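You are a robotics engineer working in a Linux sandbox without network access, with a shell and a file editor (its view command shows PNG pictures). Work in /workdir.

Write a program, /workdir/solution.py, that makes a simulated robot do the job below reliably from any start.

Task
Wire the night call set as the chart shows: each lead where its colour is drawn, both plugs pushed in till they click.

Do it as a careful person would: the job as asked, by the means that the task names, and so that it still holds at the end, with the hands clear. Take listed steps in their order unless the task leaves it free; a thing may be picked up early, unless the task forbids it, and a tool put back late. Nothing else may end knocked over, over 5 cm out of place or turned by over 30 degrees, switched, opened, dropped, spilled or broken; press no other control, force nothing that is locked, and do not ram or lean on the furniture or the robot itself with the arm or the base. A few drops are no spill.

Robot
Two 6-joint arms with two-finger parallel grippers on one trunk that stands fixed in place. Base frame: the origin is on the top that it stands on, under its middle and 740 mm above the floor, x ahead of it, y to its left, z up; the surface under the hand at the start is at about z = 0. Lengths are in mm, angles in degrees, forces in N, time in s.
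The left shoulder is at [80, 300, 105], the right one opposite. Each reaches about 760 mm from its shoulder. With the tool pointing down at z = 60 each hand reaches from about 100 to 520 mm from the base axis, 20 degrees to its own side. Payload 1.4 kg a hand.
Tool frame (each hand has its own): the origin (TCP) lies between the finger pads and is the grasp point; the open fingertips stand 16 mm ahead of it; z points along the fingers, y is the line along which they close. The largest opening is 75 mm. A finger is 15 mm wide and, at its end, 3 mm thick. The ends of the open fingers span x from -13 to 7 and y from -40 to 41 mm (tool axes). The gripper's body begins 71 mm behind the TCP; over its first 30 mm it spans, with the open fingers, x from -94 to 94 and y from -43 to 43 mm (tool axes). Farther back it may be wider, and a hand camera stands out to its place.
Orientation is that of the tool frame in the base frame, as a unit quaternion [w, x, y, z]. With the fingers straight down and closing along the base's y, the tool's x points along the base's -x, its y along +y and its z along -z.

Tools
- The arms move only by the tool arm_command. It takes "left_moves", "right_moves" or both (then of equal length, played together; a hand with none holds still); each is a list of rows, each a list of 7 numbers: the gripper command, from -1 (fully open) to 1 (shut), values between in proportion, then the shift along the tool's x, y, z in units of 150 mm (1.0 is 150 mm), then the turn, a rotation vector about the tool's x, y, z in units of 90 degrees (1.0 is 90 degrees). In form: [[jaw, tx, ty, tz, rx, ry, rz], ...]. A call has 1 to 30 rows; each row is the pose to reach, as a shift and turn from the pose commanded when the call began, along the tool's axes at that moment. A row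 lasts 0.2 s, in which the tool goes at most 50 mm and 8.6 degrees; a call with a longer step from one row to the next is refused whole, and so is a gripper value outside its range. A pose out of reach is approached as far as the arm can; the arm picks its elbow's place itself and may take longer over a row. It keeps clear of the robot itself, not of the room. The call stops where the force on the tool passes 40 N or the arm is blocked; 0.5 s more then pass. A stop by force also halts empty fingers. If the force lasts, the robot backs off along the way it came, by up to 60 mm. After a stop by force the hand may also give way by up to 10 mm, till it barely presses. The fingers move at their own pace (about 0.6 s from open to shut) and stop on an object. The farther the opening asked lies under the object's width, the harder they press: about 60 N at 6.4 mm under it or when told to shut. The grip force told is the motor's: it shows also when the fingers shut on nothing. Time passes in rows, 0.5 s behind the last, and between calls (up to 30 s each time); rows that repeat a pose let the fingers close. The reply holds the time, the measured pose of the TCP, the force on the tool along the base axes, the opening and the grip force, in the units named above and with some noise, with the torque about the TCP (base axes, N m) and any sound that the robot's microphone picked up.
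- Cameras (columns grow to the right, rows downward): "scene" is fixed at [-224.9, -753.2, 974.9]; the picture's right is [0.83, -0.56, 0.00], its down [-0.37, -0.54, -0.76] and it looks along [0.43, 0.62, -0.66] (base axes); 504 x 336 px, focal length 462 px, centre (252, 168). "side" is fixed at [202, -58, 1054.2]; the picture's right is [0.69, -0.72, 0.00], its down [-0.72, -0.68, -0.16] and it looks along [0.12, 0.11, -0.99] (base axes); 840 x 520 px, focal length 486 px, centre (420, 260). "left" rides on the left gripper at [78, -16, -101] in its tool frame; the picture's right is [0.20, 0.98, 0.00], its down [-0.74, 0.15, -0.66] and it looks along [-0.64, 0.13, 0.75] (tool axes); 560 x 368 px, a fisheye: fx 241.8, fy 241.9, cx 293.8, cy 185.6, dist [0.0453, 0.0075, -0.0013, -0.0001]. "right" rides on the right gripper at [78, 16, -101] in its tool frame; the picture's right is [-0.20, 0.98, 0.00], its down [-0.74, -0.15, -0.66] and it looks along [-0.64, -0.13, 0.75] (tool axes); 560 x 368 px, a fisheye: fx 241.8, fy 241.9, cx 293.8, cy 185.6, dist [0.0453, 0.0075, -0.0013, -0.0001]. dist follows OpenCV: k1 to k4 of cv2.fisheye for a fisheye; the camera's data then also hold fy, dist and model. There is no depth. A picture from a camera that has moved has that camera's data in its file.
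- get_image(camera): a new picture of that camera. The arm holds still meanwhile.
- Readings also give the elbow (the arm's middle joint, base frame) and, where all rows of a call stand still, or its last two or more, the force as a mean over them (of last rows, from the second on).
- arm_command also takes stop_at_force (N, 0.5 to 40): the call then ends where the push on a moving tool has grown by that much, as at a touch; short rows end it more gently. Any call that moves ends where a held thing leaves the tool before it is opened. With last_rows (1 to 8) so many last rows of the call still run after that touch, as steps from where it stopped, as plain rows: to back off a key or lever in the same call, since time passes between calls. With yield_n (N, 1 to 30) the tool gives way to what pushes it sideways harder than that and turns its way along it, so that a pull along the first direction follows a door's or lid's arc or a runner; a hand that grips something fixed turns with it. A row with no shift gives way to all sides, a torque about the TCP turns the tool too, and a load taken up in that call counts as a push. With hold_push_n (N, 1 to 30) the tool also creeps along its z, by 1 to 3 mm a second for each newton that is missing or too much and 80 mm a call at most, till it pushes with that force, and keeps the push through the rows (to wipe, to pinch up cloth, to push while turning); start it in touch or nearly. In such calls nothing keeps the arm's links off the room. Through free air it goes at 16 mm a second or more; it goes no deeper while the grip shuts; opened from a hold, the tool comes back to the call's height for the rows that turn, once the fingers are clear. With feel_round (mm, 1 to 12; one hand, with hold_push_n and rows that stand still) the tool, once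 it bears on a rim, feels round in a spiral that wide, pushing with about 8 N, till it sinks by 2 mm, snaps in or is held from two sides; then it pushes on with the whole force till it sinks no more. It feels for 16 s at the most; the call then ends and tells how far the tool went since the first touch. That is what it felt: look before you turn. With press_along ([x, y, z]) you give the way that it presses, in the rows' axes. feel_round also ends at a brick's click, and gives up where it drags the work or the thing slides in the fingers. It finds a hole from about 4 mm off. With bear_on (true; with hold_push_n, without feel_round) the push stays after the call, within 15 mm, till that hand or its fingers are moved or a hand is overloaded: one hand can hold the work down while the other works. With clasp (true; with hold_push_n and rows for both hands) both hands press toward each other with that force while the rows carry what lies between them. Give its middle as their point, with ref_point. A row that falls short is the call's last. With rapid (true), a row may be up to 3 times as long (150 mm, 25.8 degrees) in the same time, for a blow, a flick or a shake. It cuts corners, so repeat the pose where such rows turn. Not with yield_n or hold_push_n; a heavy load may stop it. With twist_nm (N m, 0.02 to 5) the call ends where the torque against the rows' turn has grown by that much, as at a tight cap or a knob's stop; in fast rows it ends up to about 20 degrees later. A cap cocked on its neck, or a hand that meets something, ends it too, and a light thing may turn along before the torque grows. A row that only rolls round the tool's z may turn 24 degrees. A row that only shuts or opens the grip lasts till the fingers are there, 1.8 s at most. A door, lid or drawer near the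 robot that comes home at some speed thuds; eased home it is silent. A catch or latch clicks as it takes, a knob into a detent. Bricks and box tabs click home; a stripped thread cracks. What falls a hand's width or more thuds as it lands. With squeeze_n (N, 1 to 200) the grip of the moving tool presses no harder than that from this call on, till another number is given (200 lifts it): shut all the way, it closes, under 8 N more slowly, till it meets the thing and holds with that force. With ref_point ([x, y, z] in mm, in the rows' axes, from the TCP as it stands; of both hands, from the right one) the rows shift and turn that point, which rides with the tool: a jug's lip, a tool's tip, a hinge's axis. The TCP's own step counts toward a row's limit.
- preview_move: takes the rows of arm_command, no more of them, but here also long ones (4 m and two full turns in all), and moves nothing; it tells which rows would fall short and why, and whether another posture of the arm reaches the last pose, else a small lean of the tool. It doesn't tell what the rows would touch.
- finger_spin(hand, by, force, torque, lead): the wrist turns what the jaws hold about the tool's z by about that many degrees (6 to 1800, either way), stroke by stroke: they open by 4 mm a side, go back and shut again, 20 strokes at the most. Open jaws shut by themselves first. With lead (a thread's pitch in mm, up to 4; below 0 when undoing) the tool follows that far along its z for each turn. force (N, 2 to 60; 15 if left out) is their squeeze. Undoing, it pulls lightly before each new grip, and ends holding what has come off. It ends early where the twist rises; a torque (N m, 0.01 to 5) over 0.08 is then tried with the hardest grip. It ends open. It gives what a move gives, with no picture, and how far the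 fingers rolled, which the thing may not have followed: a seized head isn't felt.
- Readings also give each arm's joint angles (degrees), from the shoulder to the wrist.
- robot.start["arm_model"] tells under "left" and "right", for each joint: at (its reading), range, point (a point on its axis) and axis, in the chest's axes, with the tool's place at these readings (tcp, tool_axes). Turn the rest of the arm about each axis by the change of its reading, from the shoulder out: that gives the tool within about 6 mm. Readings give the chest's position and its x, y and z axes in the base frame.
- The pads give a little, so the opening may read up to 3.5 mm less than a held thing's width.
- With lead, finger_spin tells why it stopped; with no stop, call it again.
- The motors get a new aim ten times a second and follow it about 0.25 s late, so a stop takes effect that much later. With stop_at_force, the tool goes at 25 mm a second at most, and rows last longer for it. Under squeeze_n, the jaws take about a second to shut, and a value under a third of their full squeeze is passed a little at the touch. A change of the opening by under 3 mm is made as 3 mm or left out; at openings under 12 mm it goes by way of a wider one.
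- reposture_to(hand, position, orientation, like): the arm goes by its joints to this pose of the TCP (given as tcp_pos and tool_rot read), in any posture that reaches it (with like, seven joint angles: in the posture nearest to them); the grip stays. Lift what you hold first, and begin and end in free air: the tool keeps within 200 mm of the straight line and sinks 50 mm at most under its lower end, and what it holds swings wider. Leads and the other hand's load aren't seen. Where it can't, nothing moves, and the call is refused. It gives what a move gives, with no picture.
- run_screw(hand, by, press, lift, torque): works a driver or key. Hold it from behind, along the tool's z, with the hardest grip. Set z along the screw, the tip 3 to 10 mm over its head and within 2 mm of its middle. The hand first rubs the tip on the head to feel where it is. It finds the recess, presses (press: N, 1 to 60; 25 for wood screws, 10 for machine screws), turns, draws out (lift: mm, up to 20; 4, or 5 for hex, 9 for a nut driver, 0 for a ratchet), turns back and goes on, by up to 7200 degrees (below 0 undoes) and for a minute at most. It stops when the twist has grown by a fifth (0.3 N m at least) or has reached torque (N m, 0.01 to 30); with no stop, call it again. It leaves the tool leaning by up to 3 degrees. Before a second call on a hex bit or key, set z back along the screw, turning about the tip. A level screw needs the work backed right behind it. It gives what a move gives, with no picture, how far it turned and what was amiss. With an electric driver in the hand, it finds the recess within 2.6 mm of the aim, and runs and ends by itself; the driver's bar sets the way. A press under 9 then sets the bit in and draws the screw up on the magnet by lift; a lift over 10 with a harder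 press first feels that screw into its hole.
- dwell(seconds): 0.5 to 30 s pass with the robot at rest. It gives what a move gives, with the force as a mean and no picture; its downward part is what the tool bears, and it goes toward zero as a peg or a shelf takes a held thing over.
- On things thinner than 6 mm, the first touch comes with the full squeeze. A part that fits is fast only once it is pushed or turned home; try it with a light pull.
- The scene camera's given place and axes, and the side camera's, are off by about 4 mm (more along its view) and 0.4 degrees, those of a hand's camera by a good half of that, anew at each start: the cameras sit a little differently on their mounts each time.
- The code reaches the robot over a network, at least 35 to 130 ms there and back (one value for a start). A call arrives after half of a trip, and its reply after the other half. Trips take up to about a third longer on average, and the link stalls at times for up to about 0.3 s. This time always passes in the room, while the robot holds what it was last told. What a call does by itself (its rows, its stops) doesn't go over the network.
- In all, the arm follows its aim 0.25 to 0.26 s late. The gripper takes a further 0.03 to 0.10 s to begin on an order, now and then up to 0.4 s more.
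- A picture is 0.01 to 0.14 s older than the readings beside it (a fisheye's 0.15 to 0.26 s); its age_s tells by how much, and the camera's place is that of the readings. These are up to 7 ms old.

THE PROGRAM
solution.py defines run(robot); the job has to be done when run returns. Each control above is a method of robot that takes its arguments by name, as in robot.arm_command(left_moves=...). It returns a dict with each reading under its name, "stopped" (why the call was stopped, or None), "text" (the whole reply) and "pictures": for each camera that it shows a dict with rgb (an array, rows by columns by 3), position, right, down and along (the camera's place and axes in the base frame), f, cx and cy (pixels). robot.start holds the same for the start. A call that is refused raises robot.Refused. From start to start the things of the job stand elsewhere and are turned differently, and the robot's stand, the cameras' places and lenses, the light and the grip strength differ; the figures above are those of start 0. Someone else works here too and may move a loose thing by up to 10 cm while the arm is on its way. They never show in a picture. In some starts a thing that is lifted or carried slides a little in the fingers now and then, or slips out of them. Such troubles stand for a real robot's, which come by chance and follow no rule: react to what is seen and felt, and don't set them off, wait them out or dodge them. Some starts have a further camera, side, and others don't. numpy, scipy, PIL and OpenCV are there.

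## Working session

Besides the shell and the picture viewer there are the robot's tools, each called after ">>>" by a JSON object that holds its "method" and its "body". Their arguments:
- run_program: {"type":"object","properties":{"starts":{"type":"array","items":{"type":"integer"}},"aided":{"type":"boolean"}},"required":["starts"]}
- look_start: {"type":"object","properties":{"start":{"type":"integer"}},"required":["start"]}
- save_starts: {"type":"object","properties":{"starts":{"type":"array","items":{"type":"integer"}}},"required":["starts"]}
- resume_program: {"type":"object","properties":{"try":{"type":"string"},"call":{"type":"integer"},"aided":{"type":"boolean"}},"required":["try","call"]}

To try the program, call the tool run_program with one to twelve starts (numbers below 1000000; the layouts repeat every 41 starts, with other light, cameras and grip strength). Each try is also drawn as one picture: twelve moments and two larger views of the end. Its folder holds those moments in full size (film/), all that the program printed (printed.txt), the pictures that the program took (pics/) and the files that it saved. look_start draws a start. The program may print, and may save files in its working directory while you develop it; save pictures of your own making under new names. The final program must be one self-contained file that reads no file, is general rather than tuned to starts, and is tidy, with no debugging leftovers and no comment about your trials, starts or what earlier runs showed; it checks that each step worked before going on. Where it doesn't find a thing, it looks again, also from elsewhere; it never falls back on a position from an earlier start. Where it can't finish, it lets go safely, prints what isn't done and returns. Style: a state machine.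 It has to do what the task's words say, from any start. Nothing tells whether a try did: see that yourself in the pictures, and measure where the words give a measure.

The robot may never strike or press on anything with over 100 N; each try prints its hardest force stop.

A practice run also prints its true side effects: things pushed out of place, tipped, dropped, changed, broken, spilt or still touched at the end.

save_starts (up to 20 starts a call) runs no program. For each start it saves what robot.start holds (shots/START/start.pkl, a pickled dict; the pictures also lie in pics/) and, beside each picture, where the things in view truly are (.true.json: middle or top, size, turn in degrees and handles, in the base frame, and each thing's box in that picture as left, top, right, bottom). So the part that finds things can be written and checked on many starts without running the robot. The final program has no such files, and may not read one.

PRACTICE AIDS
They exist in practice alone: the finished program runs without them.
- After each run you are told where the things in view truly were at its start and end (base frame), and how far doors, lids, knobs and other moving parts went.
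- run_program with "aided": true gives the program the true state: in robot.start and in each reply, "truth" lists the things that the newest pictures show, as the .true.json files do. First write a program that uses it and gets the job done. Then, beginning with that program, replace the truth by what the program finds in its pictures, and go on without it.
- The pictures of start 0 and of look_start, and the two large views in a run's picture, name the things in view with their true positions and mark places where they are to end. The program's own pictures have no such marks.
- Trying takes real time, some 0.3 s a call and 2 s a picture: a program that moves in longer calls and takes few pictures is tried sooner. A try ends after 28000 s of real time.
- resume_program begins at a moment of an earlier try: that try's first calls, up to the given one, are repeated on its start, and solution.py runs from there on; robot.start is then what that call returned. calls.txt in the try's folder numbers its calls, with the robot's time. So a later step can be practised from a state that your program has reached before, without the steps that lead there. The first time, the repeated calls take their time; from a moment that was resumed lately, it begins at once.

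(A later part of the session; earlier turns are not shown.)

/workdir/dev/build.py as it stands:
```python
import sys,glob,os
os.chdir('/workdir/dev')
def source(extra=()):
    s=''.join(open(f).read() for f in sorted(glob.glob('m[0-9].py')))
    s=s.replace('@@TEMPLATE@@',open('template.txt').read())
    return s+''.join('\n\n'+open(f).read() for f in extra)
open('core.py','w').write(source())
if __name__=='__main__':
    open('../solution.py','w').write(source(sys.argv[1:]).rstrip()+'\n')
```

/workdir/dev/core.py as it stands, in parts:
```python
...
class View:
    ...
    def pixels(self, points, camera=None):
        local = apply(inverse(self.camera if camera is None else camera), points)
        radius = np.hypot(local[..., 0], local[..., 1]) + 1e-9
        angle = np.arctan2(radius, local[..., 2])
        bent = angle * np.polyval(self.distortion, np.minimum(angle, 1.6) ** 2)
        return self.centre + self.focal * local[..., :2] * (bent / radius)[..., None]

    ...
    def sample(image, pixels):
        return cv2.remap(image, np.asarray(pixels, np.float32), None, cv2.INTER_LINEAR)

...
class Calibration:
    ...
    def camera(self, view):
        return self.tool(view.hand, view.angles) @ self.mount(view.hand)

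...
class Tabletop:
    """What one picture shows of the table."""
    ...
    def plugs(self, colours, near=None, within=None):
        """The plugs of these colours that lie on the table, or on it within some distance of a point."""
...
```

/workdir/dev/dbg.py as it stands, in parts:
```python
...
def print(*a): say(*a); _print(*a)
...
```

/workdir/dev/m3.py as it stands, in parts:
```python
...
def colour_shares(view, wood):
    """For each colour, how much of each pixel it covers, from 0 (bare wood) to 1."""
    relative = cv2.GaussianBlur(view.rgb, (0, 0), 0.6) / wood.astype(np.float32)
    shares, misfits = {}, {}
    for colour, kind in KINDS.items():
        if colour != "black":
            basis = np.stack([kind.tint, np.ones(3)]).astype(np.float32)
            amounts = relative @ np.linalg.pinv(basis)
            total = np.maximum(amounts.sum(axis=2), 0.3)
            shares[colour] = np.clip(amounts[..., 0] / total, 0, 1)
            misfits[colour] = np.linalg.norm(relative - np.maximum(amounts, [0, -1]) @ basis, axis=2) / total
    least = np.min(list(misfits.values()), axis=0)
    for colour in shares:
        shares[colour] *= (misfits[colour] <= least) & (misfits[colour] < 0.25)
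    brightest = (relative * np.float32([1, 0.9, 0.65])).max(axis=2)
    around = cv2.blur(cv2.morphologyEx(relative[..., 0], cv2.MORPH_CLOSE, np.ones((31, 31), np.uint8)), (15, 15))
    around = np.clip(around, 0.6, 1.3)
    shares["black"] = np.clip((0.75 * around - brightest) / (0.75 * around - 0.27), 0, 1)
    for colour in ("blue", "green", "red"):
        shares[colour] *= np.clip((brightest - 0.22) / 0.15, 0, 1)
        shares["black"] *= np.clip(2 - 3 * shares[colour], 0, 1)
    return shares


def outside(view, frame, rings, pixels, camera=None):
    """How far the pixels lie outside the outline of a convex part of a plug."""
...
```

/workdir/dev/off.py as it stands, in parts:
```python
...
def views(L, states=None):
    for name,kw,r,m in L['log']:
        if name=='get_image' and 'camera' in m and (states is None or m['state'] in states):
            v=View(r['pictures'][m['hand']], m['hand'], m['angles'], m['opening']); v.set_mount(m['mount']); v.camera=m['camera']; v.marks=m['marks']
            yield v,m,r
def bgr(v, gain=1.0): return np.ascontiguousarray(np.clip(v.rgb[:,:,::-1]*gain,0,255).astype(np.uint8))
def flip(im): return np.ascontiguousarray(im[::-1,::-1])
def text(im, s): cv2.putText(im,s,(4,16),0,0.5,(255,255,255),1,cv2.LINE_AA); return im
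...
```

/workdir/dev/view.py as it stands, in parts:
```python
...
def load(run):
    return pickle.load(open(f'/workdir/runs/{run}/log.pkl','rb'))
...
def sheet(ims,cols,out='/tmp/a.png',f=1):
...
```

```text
[(34, array([-207.,  321.]), 10), (58, array([-231.,  317.]), 10), (82, array([-254.,  313.]), 10), (106, array([-278.,  309.]), 5), (130, array([-302.,  307.]), 5)] 0.020105838775634766
0.0 [[   1.    0.    0. -214.]
 [   0.    1.    0.  348.]
 [   0.    0.    1.    3.]
 [   0.    0.    0.    1.]] 0.33466672897338867
0.0 [[   0.82   -0.57    0.   -230.4 ]
 [   0.57    0.82    0.     23.91]
 [   0.      0.      1.      3.  ]
 [   0.      0.      0.      1.  ]] 0.48764634132385254
[[   0.99   -0.17    0.   -214.78]
 [   0.17    0.99    0.    319.33]
 [   0.      0.      1.      3.  ]
 [   0.      0.      0.      1.  ]] [[   0.99   -0.17    0.   -214.78]
 [   0.17    0.99    0.    319.33]
 [   0.      0.      1.      3.  ]
 [   0.      0.      0.      1.  ]] 0.011687278747558594
70.0 [[  -0.99    0.      0.12 -146.14]
 [   0.      1.      0.    394.28]
 [  -0.12    0.     -0.99  164.96]
 [   0.      0.      0.      1.  ]]
[('green', array([-174.,  327.]), 10, np.float64(0.99)), ('green', array([-162.,  260.]), 9, np.float64(0.99)), ('blue', array([-183., -139.]), -18, np.float64(0.98)), ('red', array([-115.,  124.]), 18, np.float64(0.99)), ('red', array([-137.,  188.]), 19, np.float64(0.99)), ('blue', array([-160.,  -77.]), -19, np.float64(0.99)), ('black', array([-83.,  24.]), -15, np.float64(0.99)), ('black', array([-137.,   49.]), 150, np.float64(0.67))] 1.3062946796417236
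black left 0 None 0 0.517981767654419
[0.0, 0.0, 3.7, 11.1, 4.0, 67.4, 4.0, 17.9]
[(34, array([-207.,  321.]), 10), (58, array([-231.,  317.]), 10), (82, array([-254.,  313.]), 10), (106, array([-278.,  309.]), 10), (130, array([-302.,  307.]), 5)] 0.02154684066772461
0.0 [[   1.    0.    0. -202.]
 [   0.    1.    0.  312.]
 [   0.    0.    1.    3.]
 [   0.    0.    0.    1.]] 0.2956528663635254
0.0 [[   0.82   -0.57    0.   -230.4 ]
 [   0.57    0.82    0.    -24.09]
 [   0.      0.      1.      3.  ]
 [   0.      0.      0.      1.  ]] 0.426868200302124
[[   0.99   -0.17    0.   -214.98]
 [   0.17    0.99    0.    319.99]
 [   0.      0.      1.      3.  ]
 [   0.      0.      0.      1.  ]] [[   0.99   -0.17    0.   -214.98]
 [   0.17    0.99    0.    319.99]
 [   0.      0.      1.      3.  ]
 [   0.      0.      0.      1.  ]] 0.01077890396118164
70.0 [[  -0.99    0.      0.12 -144.81]
 [   0.      1.      0.    392.3 ]
 [  -0.12    0.     -0.99  165.72]
 [   0.      0.      0.      1.  ]]
[('green', array([-174.,  327.]), 9, np.float64(0.99)), ('green', array([-163.,  260.]), 10, np.float64(0.99)), ('blue', array([-183., -139.]), -17, np.float64(0.98)), ('red', array([-137.,  189.]), 14, np.float64(0.99)), ('blue', array([-161.,  -78.]), -19, np.float64(0.99)), ('red', array([-118.,  156.]), 17, np.float64(0.98))] 1.0597174167633057
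green left 4 None 0 0.3754582405090332
[0.0, 0.0, 2.0, 6.7, 87.4, 19.0]
[(34, array([-208.,  321.]), 9), (58, array([-231.,  317.]), 9), (82, array([-255.,  313.]), 9), (106, array([-279.,  309.]), 9), (130, array([-303.,  308.]), 4)] 0.027073144912719727
0.0 [[   1.    0.    0. -202.]
 [   0.    1.    0.  312.]
 [   0.    0.    1.    3.]
 [   0.    0.    0.    1.]] 0.3023717403411865
0.0 [[   0.82   -0.57    0.   -230.4 ]
 [   0.57    0.82    0.     47.91]
 [   0.      0.      1.      3.  ]
 [   0.      0.      0.      1.  ]] 0.45058178901672363
[[   0.99   -0.16    0.   -215.48]
 [   0.16    0.99    0.    320.01]
 [   0.      0.      1.      3.  ]
 [   0.      0.      0.      1.  ]] [[   0.99   -0.16    0.   -215.48]
 [   0.16    0.99    0.    320.01]
 [   0.      0.      1.      3.  ]
 [   0.      0.      0.      1.  ]] 0.011034250259399414
70.0 [[  -0.99    0.      0.12 -144.67]
 [   0.      1.      0.    391.92]
 [  -0.12    0.     -0.99  165.61]
 [   0.      0.      0.      1.  ]]
[] 1.5735626220703125e-05Traceback (most recent call last):
  File "/workdir/dev/t16.py", line 13, in <module>
    P=job.planner(); e=P.choose(); print(e.plug.colour,e.hand,e.socket,e.spot,e.pull(),time.time()-t); t=time.time()
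                                         ^^^^^^
AttributeError: 'NoneType' object has no attribute 'plug'
```

```bash
cd /workdir/dev; cat >> off.py <<'E'
COL=dict(black=(255,255,255),blue=(255,80,0),green=(0,220,0),red=(0,0,255),yellow=(0,230,230))
def share_im(T):
    return np.clip(sum(T.shares[c][...,None]*np.array(COL[c]) for c in COL)*(0.3+0.7*T.view.free[...,None]),0,255).astype(np.uint8)
E
cat > t17.py <<'E'
from off import *
L=load('011_start0')
V=[v for v,m,r in views(L,['survey'])][4:8]
ims=[]
for v in V:
    T=Tabletop(v); ims+=[flip(bgr(v)),flip(share_im(T))]; print([(p.colour,p.position[:2].round(),round(p.fit,2),round(p.merit,2)) for p in T.plugs(['black','blue'])])
sheet(ims,2)
E
python3 t17.py
```

```text
[('black', array([-96.,  14.]), np.float64(0.94), np.float64(0.94))]
[('blue', array([-184., -139.]), np.float64(0.98), np.float64(1.05)), ('black', array([-98.,  15.]), np.float64(0.99), np.float64(1.03)), ('black', array([-162.,  -62.]), np.float64(0.81), np.float64(0.88))]
[('blue', array([-161.,  -78.]), np.float64(0.99), np.float64(1.03)), ('black', array([-97.,  13.]), np.float64(0.98), np.float64(1.02)), ('blue', array([-182., -144.]), np.float64(0.99), np.float64(1.01)), ('black', array([-71., -51.]), np.float64(0.98), np.float64(1.01)), ('black', array([-159.,  -68.]), np.float64(0.8), np.float64(0.85))]
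[('blue', array([-181., -143.]), np.float64(0.98), np.float64(1.03)), ('blue', array([-161.,  -78.]), np.float64(0.98), np.float64(1.01)), ('black', array([-70., -53.]), np.float64(0.97), np.float64(0.98)), ('black', array([-96.,   9.]), np.float64(0.96), np.float64(0.95))]
```

View /tmp/a.png

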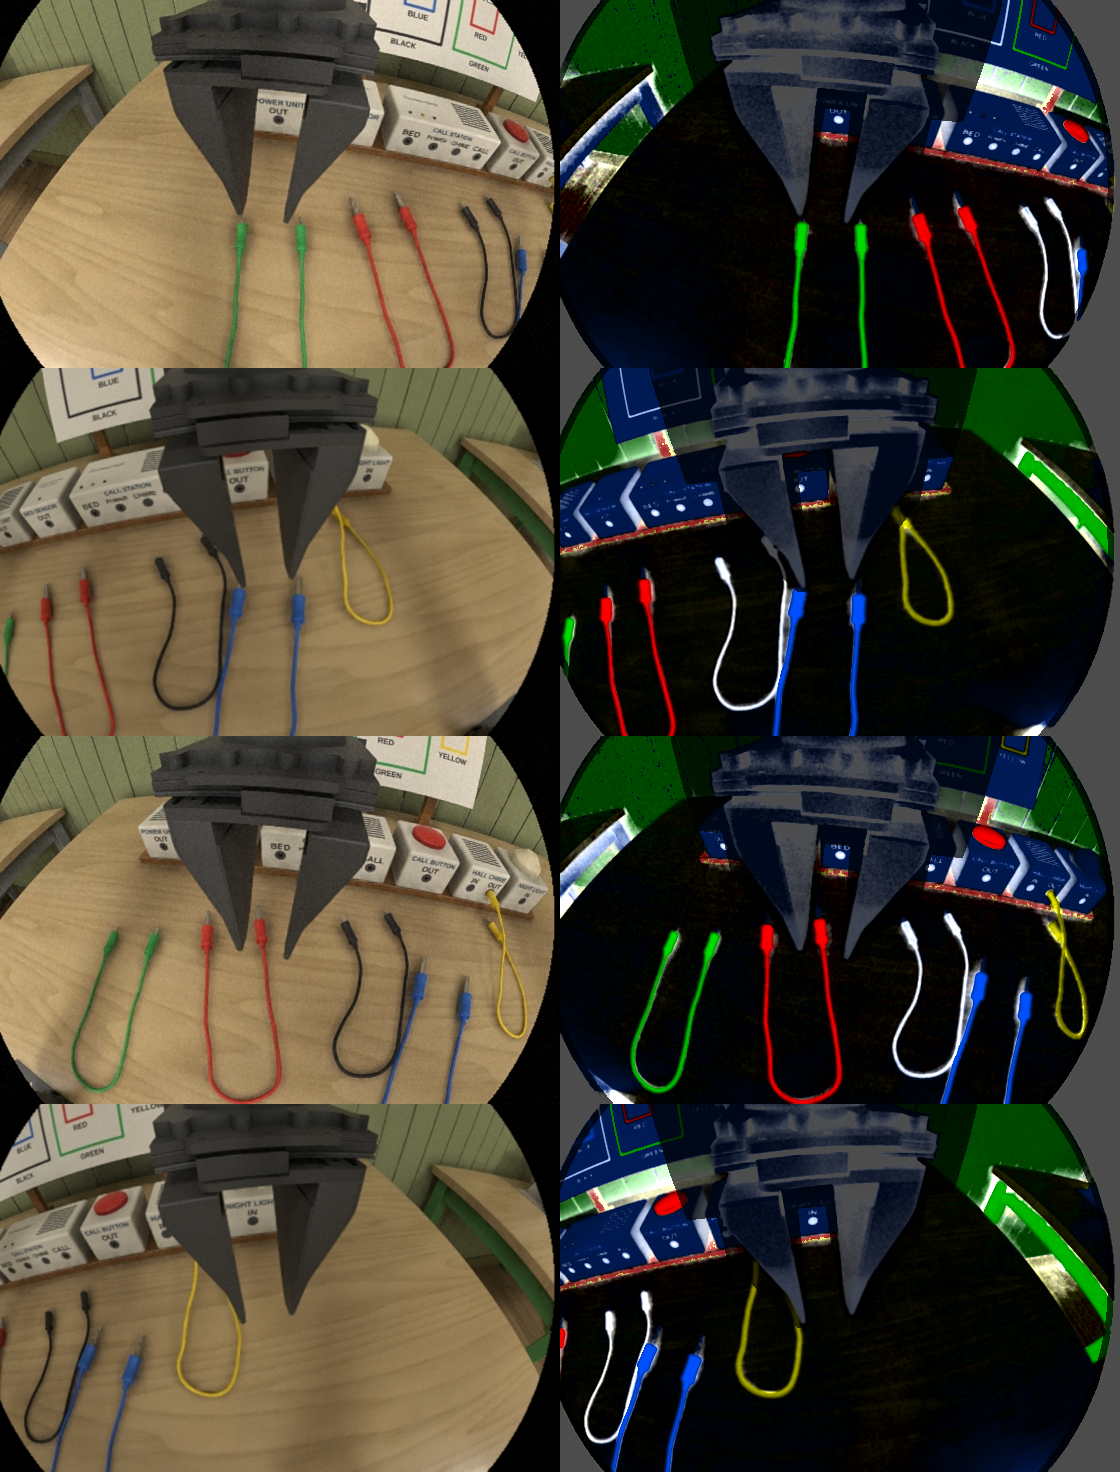

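```bash
cd /workdir/dev; python3 - <<'E'
s=open('m3.py').read()
s=s.replace('''        shares["black"] *= np.clip(2 - 3 * shares[colour], 0, 1)
    return shares''','''        shares["black"] *= np.clip(2 - 3 * shares[colour], 0, 1)
    coloured = (np.max([shares[colour] for colour in misfits], axis=0) > 0.7).astype(np.uint8)
    shaded = cv2.dilate(coloured, cv2.getStructuringElement(cv2.MORPH_ELLIPSE, (19, 19))) > 0
    shares["black"] = np.where(shaded, np.clip((shares["black"] - 0.65) / 0.3, 0, 1), shares["black"])
    return shares''')
open('m3.py','w').write(s)
E
python3 t17.py; python3 t16.py 2>&1 | grep -A2 "^\[('gre" | cut -c1-900; python3 build.py dbg.py
```

```text
[('black', array([-96.,  14.]), np.float64(0.94), np.float64(0.94))]
[('blue', array([-184., -139.]), np.float64(0.98), np.float64(1.05)), ('black', array([-98.,  15.]), np.float64(0.99), np.float64(1.03))]
[('black', array([-97.,  13.]), np.float64(0.98), np.float64(1.02)), ('blue', array([-161.,  -78.]), np.float64(0.98), np.float64(1.02)), ('black', array([-71., -51.]), np.float64(0.98), np.float64(1.01)), ('blue', array([-182., -144.]), np.float64(0.98), np.float64(1.01))]
[('blue', array([-181., -143.]), np.float64(0.98), np.float64(1.03)), ('blue', array([-160.,  -78.]), np.float64(0.97), np.float64(1.01)), ('black', array([-70., -53.]), np.float64(0.97), np.float64(0.98)), ('black', array([-96.,   9.]), np.float64(0.96), np.float64(0.95))]
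[('green', array([-173.,  326.]), 10, np.float64(0.99)), ('green', array([-162.,  260.]), 9, np.float64(0.99)), ('blue', array([-184., -139.]), -17, np.float64(0.98)), ('red', array([-117.,  124.]), 18, np.float64(0.99)), ('red', array([-138.,  188.]), 19, np.float64(0.99)), ('black', array([-98.,  15.]), 23, np.float64(0.99)), ('blue', array([-161.,  -78.]), -19, np.float64(0.98)), ('black', array([-71., -51.]), 22, np.float64(0.98))] 1.4224293231964111
black left 3 None 0 0.10571074485778809
[0.0, 0.0, 0.0, 8.2, 2.0, 0.0, 17.7, 0.0]
--
[('green', array([-174.,  327.]), 10, np.float64(0.99)), ('green', array([-162.,  260.]), 9, np.float64(0.99)), ('blue', array([-183., -139.]), -18, np.float64(0.98)), ('red', array([-115.,  124.]), 18, np.float64(0.99)), ('red', array([-137.,  188.]), 19, np.float64(0.99)), ('black', array([-83.,  24.]), -15, np.float64(0.99)), ('blue', array([-160.,  -77.]), -18, np.float64(0.98)), ('black', array([-137.,   49.]), 150, np.float64(0.67))] 1.3834054470062256
black left 0 None 0 0.18493151664733887
[0.0, 0.0, 0.0, 11.1, 0.0, 4.0, 0.0, 17.9]
--
[('green', array([-174.,  327.]), 9, np.float64(0.99)), ('green', array([-163.,  260.]), 10, np.float64(0.99)), ('blue', array([-183., -139.]), -17, np.float64(0.98)), ('red', array([-137.,  189.]), 14, np.float64(0.99)), ('blue', array([-161.,  -78.]), -18, np.float64(0.98)), ('red', array([-118.,  156.]), 17, np.float64(0.98))] 0.969184160232544
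red left 5 None 0 0.0741121768951416
[0.0, 0.0, 0.0, 0.0, 9.1, 0.0]
```

>>> {"method": "run_program", "body": {"starts": [1,2,3], "aided": true}}

```text
start 1: the program ran to its end; ended at 729 s after 618 calls; force stops 0; side effects: call blue lead is still touched; picture: runs/014_start1/film.png
truly, at the start (base frame, mm): black lead middle [304.0, -88.0, 2.0]; black plug middle [412.0, -41.0, 6.0], turned -83.0 degrees; black plug middle [420.0, -109.0, 6.0], turned -83.0 degrees; blue lead middle [210.0, -52.0, 4.0]; blue plug middle [337.0, -36.0, 8.0], turned -98.0 degrees; blue plug middle [326.0, -104.0, 8.0], turned -98.0 degrees; red lead middle [240.0, 150.0, 3.0]; red plug middle [351.0, 212.0, 8.0], turned -77.0 degrees; red plug middle [367.0, 145.0, 8.0], turned -77.0 degrees; green lead middle [254.0, 367.0, 2.0]; green plug middle [371.0, 395.0, 6.0], turned -93.0 degrees; green plug middle [367.0, 327.0, 6.0], turned -93.0 degrees; yellow lead middle [303.0, -230.0, 2.0]; yellow plug middle [417.0, -192.0, 6.0], turned -88.0 degrees; yellow plug middle [420.0, -260.0, 6.0], turned -88.0 degrees
truly, at the end (base frame, mm): black lead middle [375.0, 236.0, 33.0]; black plug middle [460.0, 125.0, 42.0], turned -93.0 degrees; black plug middle [460.0, 363.0, 42.0], turned -85.0 degrees; blue lead middle [343.0, 125.0, 23.0]; blue plug middle [470.0, 168.0, 42.0], turned 90.0 degrees; blue plug middle [325.0, 248.0, 16.0], turned -173.0 degrees; red lead middle [362.0, -27.0, 30.0]; red plug middle [470.0, 36.0, 42.0], turned -90.0 degrees; red plug middle [470.0, -55.0, 42.0], turned 90.0 degrees; green lead middle [384.0, -38.0, 35.0]; green plug middle [462.0, -139.0, 42.0], turned -91.0 degrees; green plug middle [462.0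, 80.0, 42.0], turned -89.0 degrees; yellow lead middle [350.0, -225.0, 22.0]; yellow plug middle [462.0, -181.0, 42.0], turned -90.0 degrees; yellow plug middle [462.0, -265.0, 42.0], turned -90.0 degrees
trouble in grip: the fingers are shut on 0.0 mm
trouble in withdraw: the plug doesn't click
trouble in withdraw: the plug doesn't click
trouble in grip: the left hand is held back
trouble in grip: the left hand is held back
trouble in grip: the left hand is held back
FILLED [0, 2, 3, 4, 5, 6, 7, 8, 9] troubles 6 rounds 23

start 2: the program ran to its end; ended at 765 s after 652 calls; force stops 0; side effects: none; picture: runs/014_start2/film.png
truly, at the start (base frame, mm): black lead middle [278.0, 65.0, 2.0]; black plug middle [392.0, 94.0, 6.0], turned -92.0 degrees; black plug middle [389.0, 26.0, 6.0], turned -92.0 degrees; blue lead middle [275.0, -165.0, 4.0]; blue plug middle [364.0, -73.0, 8.0], turned -59.0 degrees; blue plug middle [397.0, -133.0, 8.0], turned -60.0 degrees; red lead middle [231.0, 202.0, 3.0]; red plug middle [353.0, 241.0, 8.0], turned -88.0 degrees; red plug middle [355.0, 172.0, 8.0], turned -88.0 degrees; green lead middle [250.0, 417.0, 2.0]; green plug middle [368.0, 399.0, 6.0], turned -115.0 degrees; green plug middle [339.0, 338.0, 6.0], turned -115.0 degrees; yellow lead middle [184.0, -243.0, 2.0]; yellow plug middle [289.0, -183.0, 6.0], turned -78.0 degrees; yellow plug middle [304.0, -250.0, 6.0], turned -77.0 degrees
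truly, at the end (base frame, mm): black lead middle [375.0, 237.0, 37.0]; black plug middle [460.0, 124.0, 42.0], turned -91.0 degrees; black plug middle [460.0, 365.0, 42.0], turned -90.0 degrees; blue lead middle [250.0, -191.0, 4.0]; blue plug middle [320.0, -108.0, 7.0], turned -68.0 degrees; blue plug middle [383.0, -142.0, 8.0], turned -63.0 degrees; red lead middle [364.0, -28.0, 20.0]; red plug middle [470.0, -55.0, 42.0], turned -90.0 degrees; red plug middle [470.0, 36.0, 42.0], turned -90.0 degrees; green lead middle [376.0, -31.0, 42.0]; green plug middle [462.0, -139.0, 42.0], turned -90.0 degrees; green plug middle [462.0, 80.0, 42.0], turned -90.0 degrees; yellow lead middle [349.0, -223.0, 22.0]; yellow plug middle [462.0, -181.0, 42.0], turned -90.0 degrees; yellow plug middle [461.0, -265.0, 42.0], turned -90.0 degrees
FILLED [0, 3, 4, 5, 6, 7, 8, 9] troubles 0 rounds 31

start 3: the program ran to its end; ended at 707 s after 562 calls; force stops 0; side effects: none; picture: runs/014_start3/film.png
truly, at the start (base frame, mm): black lead middle [298.0, -19.0, 2.0]; black plug middle [414.0, 1.0, 6.0], turned -97.0 degrees; black plug middle [406.0, -66.0, 6.0], turned -97.0 degrees; blue lead middle [274.0, -130.0, 3.0]; blue plug middle [401.0, -122.0, 8.0], turned -101.0 degrees; blue plug middle [388.0, -188.0, 8.0], turned -101.0 degrees; red lead middle [259.0, 163.0, 3.0]; red plug middle [381.0, 126.0, 8.0], turned -122.0 degrees; red plug middle [345.0, 68.0, 8.0], turned -122.0 degrees; green lead middle [312.0, 312.0, 2.0]; green plug middle [428.0, 280.0, 6.0], turned -122.0 degrees; green plug middle [392.0, 223.0, 6.0], turned -122.0 degrees; yellow lead middle [307.0, -289.0, 2.0]; yellow plug middle [420.0, -246.0, 6.0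], turned -85.0 degrees; yellow plug middle [425.0, -314.0, 6.0], turned -85.0 degrees
truly, at the end (base frame, mm): black lead middle [381.0, 146.0, 28.0]; black plug middle [460.0, 25.0, 42.0], turned -93.0 degrees; black plug middle [460.0, 265.0, 42.0], turned -89.0 degrees; blue lead middle [360.0, 115.0, 21.0]; blue plug middle [470.0, 68.0, 42.0], turned -90.0 degrees; blue plug middle [470.0, 160.0, 42.0], turned -90.0 degrees; red lead middle [361.0, -108.0, 21.0]; red plug middle [470.0, -155.0, 42.0], turned -90.0 degrees; red plug middle [470.0, -64.0, 42.0], turned -90.0 degrees; green lead middle [373.0, -129.0, 34.0]; green plug middle [462.0, -239.0, 42.0], turned -89.0 degrees; green plug middle [462.0, -20.0, 42.0], turned -89.0 degrees; yellow lead middle [349.0, -325.0, 22.0]; yellow plug middle [462.0, -281.0, 42.0], turned -90.0 degrees; yellow plug middle [462.0, -365.0, 42.0], turned -90.0 degrees
trouble in grip: the fingers are shut on 9.2 mm
trouble in grip: the fingers are shut on 0.0 mm
trouble in grip: the fingers are shut on 0.0 mm
FILLED [0, 1, 2, 3, 4, 5, 6, 7, 8, 9] troubles 3 rounds 30
```

```bash
cd /workdir/runs; ls 014_start1; grep -v "^     l" 014_start1/trace.txt | grep -v -E "(carry|align|enter|release): $" | cut -c1-230
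```

```text
calls.txt
film
film.png
log.pkl
pics
printed.txt
solution.py
trace.txt
#0 t3 cpu1.6 find_set: 
#2 t11 cpu3.6 survey: bla(-64,-91,5 f0.98) bla(-56,-158,6 f0.98) blu(-158,-152,-8 f0.98) blu(-148,-84,-9 f0.97) gre(-110,276,-3 f0.99) gre(-106,344,-3 f0.99) red(-117,93,13 f0.99) red(-133,159,13 f0.99) yel(-59,-309,2 f0.97) yel(-
#8 t11 cpu0.2 choose: right yellow(-59,-309,2) behind 0 turned 0 way 0 -> 9
#8 t14 cpu0.2 approach: [ -58.2 -309.8] yaw 3.6 fit 0.97 cord 1.00 way 0 pull 0
#10 t19 cpu0.1 grip: held [ 0.9  0.   0.7  0.  -0.2  0. ] w 11.4 sag [ 0.1 -0.1  0.2 -0.2 -0.   0. ]
#22 t32 cpu0.0 press: 
#30 t41 cpu1.6 survey: bla(-63,-91,6 f0.99) bla(-56,-158,6 f0.98) blu(-148,-84,-9 f0.98) blu(-158,-153,-9 f0.97) gre(-110,276,-3 f0.99) gre(-106,344,-2 f0.99) red(-117,93,13 f0.99) red(-133,159,13 f0.99) yel(-61,-240,1 f0.96) mark
#36 t41 cpu0.2 choose: right yellow(-61,-240,1) behind 0 turned 0 way 0 -> 8
#36 t45 cpu0.2 approach: [ -60.2 -240.2] yaw 2.4 fit 0.97 cord 1.00 way 0 pull 0
#38 t49 cpu0.1 grip: held [-0.6  0.   0.6  0.   0.2  0. ] w 10.9 sag [ 0.   0.1 -0.2 -0.1 -0.  -0.2]
#50 t61 cpu0.0 press: 
#57 t70 cpu1.5 survey: bla(-64,-91,6 f0.98) bla(-56,-158,6 f0.98) blu(-148,-84,-9 f0.98) blu(-158,-153,-9 f0.97) gre(-110,276,-2 f0.99) gre(-107,344,-2 f0.99) red(-133,159,13 f0.99) red(-117,93,13 f0.99) marks [15, 23, 18, 14]
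#63 t70 cpu0.1 choose: left black(-64,-91,6) behind 0 turned 0 way 0 -> 3
#63 t75 cpu0.2 approach: [-64.2 -91.2] yaw 6.2 fit 0.96 cord 1.00 way 0 pull 0
#65 t79 cpu0.2 grip: held [ 1.5  0.  -0.5  0.  -0.   0. ] w 11.4 sag [-0.  -0.   0.1 -0.1 -0.1 -0. ]
#81 t95 cpu0.0 press: 
#86 t116 cpu3.6 survey: bla(-52,-163,-25 f0.97) blu(-133,-77,94 f0.88) gre(-107,344,-2 f0.98) gre(-110,276,-3 f0.99) red(-117,93,13 f0.99) red(-133,159,13 f0.99) marks [18, 14, 16, 23, 13, 12, 10, 8, 21, 14, 13, 28]
#104 t116 cpu0.1 choose: left black(-52,-163,-25) behind 0 turned 0 way 1 -> 0
#104 t122 cpu0.3 approach: [ -53.3 -163.2] yaw -26.5 fit 0.97 cord 1.00 way 0 pull 0
#106 t126 cpu0.1 grip: held [-1.   0.  -0.5  0.  -0.   0. ] w 10.9 sag [-0.   0.6 -0.3 -0.5  0.  -0.1]
#120 t145 cpu0.0 press: 
#128 t154 cpu1.1 survey: blu(-107,192,50 f0.93) blu(-78,207,59 f0.88) gre(-109,276,-3 f0.99) gre(-106,344,-2 f0.99) red(-118,246,30 f0.98) red(-76,242,51 f0.96) marks [15, 21, 18, 13]
#134 t154 cpu0.9 choose: left red(-118,246,30) behind 0 turned 0 way 0 -> 5
#134 t159 cpu0.3 approach: [-119.1  246.2] yaw 30.8 fit 0.98 cord 1.00 way 2 pull 0
#136 t164 cpu0.2 grip: held [-1.   0.  -0.1  0.   0.3  0. ] w 14.0 sag [-0.2 -0.1  0.  -0.4 -0.1 -0.2]
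#148 t181 cpu0.1 press: 
#158 t190 cpu1.1 survey: blu(-75,209,64 f0.91) blu(-104,194,45 f0.90) gre(-110,276,-3 f0.99) gre(-106,344,-3 f0.99) red(-74,243,55 f0.94) marks [18, 15, 17, 21]
#164 t190 cpu0.6 choose: left green(-110,276,-3) behind 0 turned 0 way 0 -> 4
#164 t195 cpu0.2 approach: [-110.   277.3] yaw -3.8 fit 0.99 cord 1.00 way 0 pull 0
#166 t199 cpu0.2 grip: held [ 0.8  0.  -0.1  0.  -0.1  0. ] w 11.4 sag [ 0.2 -0.2  0.1 -0.3  0.   0.2]
#178 t212 cpu0.0 press: 
#184 t220 cpu1.0 survey: blu(-103,194,45 f0.90) blu(-75,208,62 f0.90) gre(-103,313,73 f0.98) red(-74,244,54 f0.96) marks [17, 14, 17, 20]
#190 t220 cpu1.2 choose: left green(-103,313,73) behind 0 turned 0 way 0 -> (array([-148.,    0.]), 0)
#190 t226 cpu0.3 approach: [-103.4  314.1] yaw 73.0 fit 0.98 cord 1.00 way 1 pull 0
#192 t230 cpu0.2 grip: held [-0.2  0.  -0.6  0.  -0.   0. ] w 10.9 sag [-0.  -0.  -0.2 -0.1 -0.2 -0.1]
#197 t236 cpu0.1 lay_down: 
#202 t244 cpu1.1 survey: blu(-76,209,66 f0.91) blu(-103,194,45 f0.89) gre(-121,68,49 f0.98) red(-74,244,54 f0.95) marks [18, 15, 15, 21]
#208 t244 cpu1.2 choose: right green(-121,68,49) behind 66 turned 0 way 0 -> (array([-214.,    0.]), 0)
#208 t250 cpu0.2 approach: [-163.1   17.7] yaw 58.4 fit 0.98 cord 1.00 way 0 pull 0
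#210 t254 cpu0.1 grip: 
trouble in grip: the fingers are shut on 0.0 mm
#214 t254 cpu0.0 recover: 
#217 t264 cpu1.0 survey: blu(-76,209,66 f0.91) blu(-104,194,45 f0.90) gre(-121,72,46 f0.98) red(-74,244,53 f0.96) marks [15, 21, 17, 13]
#223 t264 cpu1.2 choose: right green(-121,72,46) behind 90 turned 0 way 1 -> (array([-226.,  -12.]), 0)
#223 t269 cpu0.2 approach: [-176.8    2.1] yaw 61.6 fit 0.98 cord 1.00 way 0 pull 0
#225 t273 cpu0.2 grip: held [-0.3  0.  -3.4  0.   0.1  0. ] w 0.8 sag [-0.1  0.3 -0.2 -0.2 -0.2 -0.2]
#230 t279 cpu0.0 lay_down: 
#235 t288 cpu1.1 survey: blu(-76,209,66 f0.91) blu(-104,194,45 f0.89) gre(-112,28,9 f0.97) red(-74,244,53 f0.96) marks [15, 21, 18, 15]
#241 t288 cpu1.0 choose: left green(-112,28,9) behind 34 turned 0 way 0 -> (array([-182.,    0.]), 0)
#241 t292 cpu0.3 approach: [-146.4   23. ] yaw 9.3 fit 0.98 cord 1.00 way 0 pull 0
#243 t296 cpu0.2 grip: held [ 0.8  0.  -3.7  0.   0.1  0. ] w 1.3 sag [ 0.  -0.1  0.1 -0.4  0.   0. ]
#248 t300 cpu0.0 lay_down: 
#253 t308 cpu1.1 survey: blu(-103,194,45 f0.89) blu(-76,209,63 f0.89) gre(-139,0,-16 f0.93) red(-73,245,52 f0.96) marks [18, 13, 15, 21]
#259 t308 cpu0.9 choose: right green(-139,0,-16) behind 0 turned 0 way 3 -> 7
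#259 t313 cpu0.2 approach: [-132.7   -0.7] yaw -13.6 fit 0.89 cord 1.00 way 22 pull 0
#261 t313 cpu1.2 choose: right green(-132,0,-13) behind 0 turned 0 way 22 -> 7
#261 t316 cpu0.3 approach: [-133.2   -0.3] yaw -13.8 fit 0.88 cord 1.00 way 21 pull 0
#263 t320 cpu0.2 grip: held [-0.6  0.   0.1  0.   0.1  0. ] w 11.4 sag [-0.1 -0.   0.1 -0.4  0.1 -0.1]
     !! stopped in row 1 (right hand): the arm was blocked; the commanded pose is now the measured one
#275 t340 cpu0.1 press: 
#285 t343 cpu0.1 withdraw: 
     !! stopped in row 1 (right hand): the arm was blocked; the commanded pose is now the measured one
#293 t358 cpu0.1 press: 
#303 t361 cpu0.1 withdraw: 
trouble in withdraw: the plug doesn't click
#306 t362 cpu0.4 recover: 
#307 t367 cpu0.0 lay_down: 
#312 t375 cpu1.3 survey: blu(-76,209,67 f0.91) blu(-103,194,45 f0.90) gre(-102,-28,-26 f0.98) red(-74,244,54 f0.96) marks [16, 21, 18, 15]
#318 t375 cpu0.6 choose: right green(-102,-28,-26) behind 0 turned 0 way 0 -> 7
#318 t380 cpu0.2 approach: [-102.   -30.7] yaw -18.0 fit 0.94 cord 1.00 way 0 pull 0
#320 t384 cpu0.2 grip: held [0.2 0.  0.1 0.  0.2 0. ] w 11.4 sag [ 0.1  0.1 -0.2 -0.1  0.   0.1]
     !! stopped in row 4 (right hand): the arm was blocked; the commanded pose is now the measured one
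#332 t407 cpu0.1 press: 
#344 t413 cpu0.1 withdraw: 
     !! stopped in row 2 (right hand): the arm was blocked; the commanded pose is now the measured one
#361 t434 cpu0.1 press: 
#369 t436 cpu0.1 withdraw: 
trouble in withdraw: the plug doesn't click
#371 t437 cpu0.3 recover: 
#372 t442 cpu0.0 lay_down: 
#377 t450 cpu1.1 survey: blu(-76,208,64 f0.90) blu(-103,194,45 f0.90) gre(-99,-13,-19 f0.98) red(-74,245,54 f0.96) marks [18, 22, 17, 15]
#383 t450 cpu0.8 choose: right green(-99,-13,-19) behind 0 turned 0 way 0 -> 7
#383 t454 cpu0.2 approach: [-98.8 -16.1] yaw -9.7 fit 0.92 cord 1.00 way 7 pull 0
#385 t458 cpu0.2 grip: held [-0.8  0.  -1.5  0.  -0.   0. ] w 11.2 sag [ 0.   0.  -0.1  0.1 -0.1  0. ]
     !! stopped in row 3 (right hand): the arm was blocked; the commanded pose is now the measured one
#399 t483 cpu0.1 press: 
#410 t487 cpu0.1 withdraw: 
#448 t533 cpu0.1 press: 
#459 t542 cpu0.8 survey: blu(-76,209,66 f0.91) blu(-103,194,45 f0.90) red(-74,245,54 f0.96) marks [18, 23, 17, 14]
#465 t542 cpu0.9 choose: right blue(-103,194,45) behind 146 turned 0 way 0 -> (array([-306.,   24.]), 0)
#465 t548 cpu0.2 approach: [-189.9   79.1] yaw 78.7 fit 0.90 cord 1.00 way 0 pull 78
#467 t554 cpu0.2 grip: held [-1.7  0.  -4.6  0.  -0.1  0. ] w 2.1 sag [-0.1  0.2 -0.2 -0.1 -0.2 -0. ]
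#473 t561 cpu0.1 lay_down: 
#478 t569 cpu1.0 survey: blu(-169,168,68 f0.98) blu(-108,206,46 f0.98) red(-125,227,68 f0.98) marks [15, 23, 17, 14]
#484 t569 cpu0.4 choose: left red(-125,227,68) behind 0 turned 0 way 2 -> 6
#484 t574 cpu0.2 approach: [-125.3  227.3] yaw 67.8 fit 0.98 cord 1.00 way 9 pull 0
#486 t578 cpu0.1 grip: held [-2.   0.  -0.1  0.   0.2  0. ] w 13.8 sag [-0.9  0.4 -1.2  1.  -0.4 -1.3]
#500 t600 cpu0.1 press: 
#511 t609 cpu0.9 survey: blu(-169,168,67 f0.98) blu(-106,206,46 f0.99) marks [18, 13, 19, 21]
#517 t609 cpu0.3 choose: left blue(-169,168,67) behind 0 turned 0 way 9 -> 2
#517 t614 cpu0.2 approach: [-169.9  168.2] yaw 67.8 fit 0.99 cord 1.00 way 22 pull 0
#519 t614 cpu0.6 choose: left blue(-169,168,67) behind 0 turned 0 way 22 -> 2
#519 t616 cpu0.2 approach: [-169.9  168.3] yaw 67.5 fit 0.99 cord 1.00 way 13 pull 0
#521 t620 cpu0.2 grip: held [ 0.4  0.  -0.6  0.   0.2  0. ] w 14.0 sag [-0.9 -0.4 -0.9  1.  -0.4 -1.5]
#537 t642 cpu0.0 press: 
#546 t650 cpu0.7 survey: blu(-107,207,48 f0.99) marks [18, 14, 15, 22]
#552 t650 cpu0.6 choose: left blue(-107,207,48) behind 42 turned 0 way 0 -> (array([-178.,  228.]), 0)
#552 t654 cpu0.2 approach: [-135.7  177. ] yaw 52.1 fit 0.97 cord 1.00 way 1 pull 23
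#554 t660 cpu0.2 grip: held [ 0.9  0.  -4.6  0.   0.4  0. ] w 2.1 sag [-0.6 -0.3 -1.1  1.3 -0.5 -0.9]
#560 t666 cpu0.0 lay_down: 
#565 t674 cpu0.8 survey: blu(-112,187,-15 f0.97) marks [18, 15, 16, 21]
#571 t674 cpu0.6 choose: left blue(-112,187,-15) behind 42 turned 0 way 0 -> (array([-178.,  156.]), 0)
#571 t678 cpu0.3 approach: [-153.6  196.2] yaw 16.8 fit 0.96 cord 1.00 way 0 pull 73
#573 t686 cpu0.2 grip: held [-3.   0.  -4.5  0.   0.2  0. ] w 2.1 sag [-0.9  0.1 -1.4  1.5 -0.9 -0.8]
trouble in grip: the left hand is held back
#580 t686 cpu0.0 recover: 
#583 t694 cpu0.7 survey: blu(-112,192,5 f0.97) marks [18, 14, 15, 21]
#589 t694 cpu0.6 choose: left blue(-112,192,5) behind 58 turned 0 way 1 -> (array([-206.,  228.]), 0)
#589 t698 cpu0.2 approach: [-167.   180.5] yaw 47.3 fit 0.98 cord 1.00 way 0 pull 85
#591 t706 cpu0.2 grip: held [-0.7  0.  -4.5  0.  -0.1  0. ] w 2.1 sag [-0.2 -0.1 -0.3  0.3 -0.  -0.1]
trouble in grip: the left hand is held back
#598 t706 cpu0.0 recover: 
#601 t714 cpu0.7 survey: blu(-124,200,35 f0.97) marks [17, 14, 15, 23]
#607 t714 cpu0.5 choose: left blue(-124,200,35) behind 66 turned 0 way 0 -> (array([-214.,  228.]), 0)
#607 t719 cpu0.2 approach: [-176.8  160.2] yaw 72.1 fit 0.97 cord 1.00 way 0 pull 69
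#609 t719 cpu0.7 choose: left blue(-125,200,34) behind 66 turned 0 way 0 -> (array([-202.,  144.]), 0)
#609 t722 cpu0.2 approach: [-176.4  161.2] yaw 71.4 fit 0.97 cord 1.00 way 0 pull 68
#611 t729 cpu0.2 grip: held [ 0.4  0.  -4.9  0.   0.1  0. ] w 2.1 sag [-0.1 -0.2 -0.2  0.2 -0.   0.1]
trouble in grip: the left hand is held back
FILLED [0, 2, 3, 4, 5, 6, 7, 8, 9] troubles 6 rounds 23
```

```bash
cd /workdir/dev; cat > tl.py <<'E'
import sys
from off import *
def surveys(L):
    ns=sorted(L['snaps']); out={n:[] for n in ns}
    for v,m,r in views(L,['survey']):
        out[max(n for n in ns if n<m['n'])].append(v)
    return out
def mosaic(V, s=0.75, x0=20, x1=-300, y0=400, y1=-380, z=4):
    xs,ys=np.arange(x0,x1,-1/s),np.arange(y0,y1,-1/s)
    P=np.stack(np.broadcast_arrays(xs[:,None],ys[None],float(z)),-1); best=np.full(P.shape[:2],np.inf); im=np.zeros(P.shape,np.float32)
    for v in V:
        px=v.pixels(P); d=np.where(v.sample(v.free,px)>.9,np.linalg.norm(P-v.camera[:3,3],axis=-1),np.inf)
        g=170/np.median(v.rgb[v.free>0][:,0]); k=d<best; im[k]=v.sample(v.rgb,px)[k]*g; best=np.minimum(best,d)
    return np.ascontiguousarray(np.clip(im[...,::-1],0,255).astype(np.uint8))
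if __name__=='__main__':
    L=load(sys.argv[1]); S=surveys(L); sel=[int(a) for a in sys.argv[2:]]
    sheet([text(mosaic(V),'#%d'%n) for n,V in S.items() if V and (not sel or sel[0]<=n<=sel[1])],3)
E
python3 tl.py 014_start1
```

```text
(no output)
```

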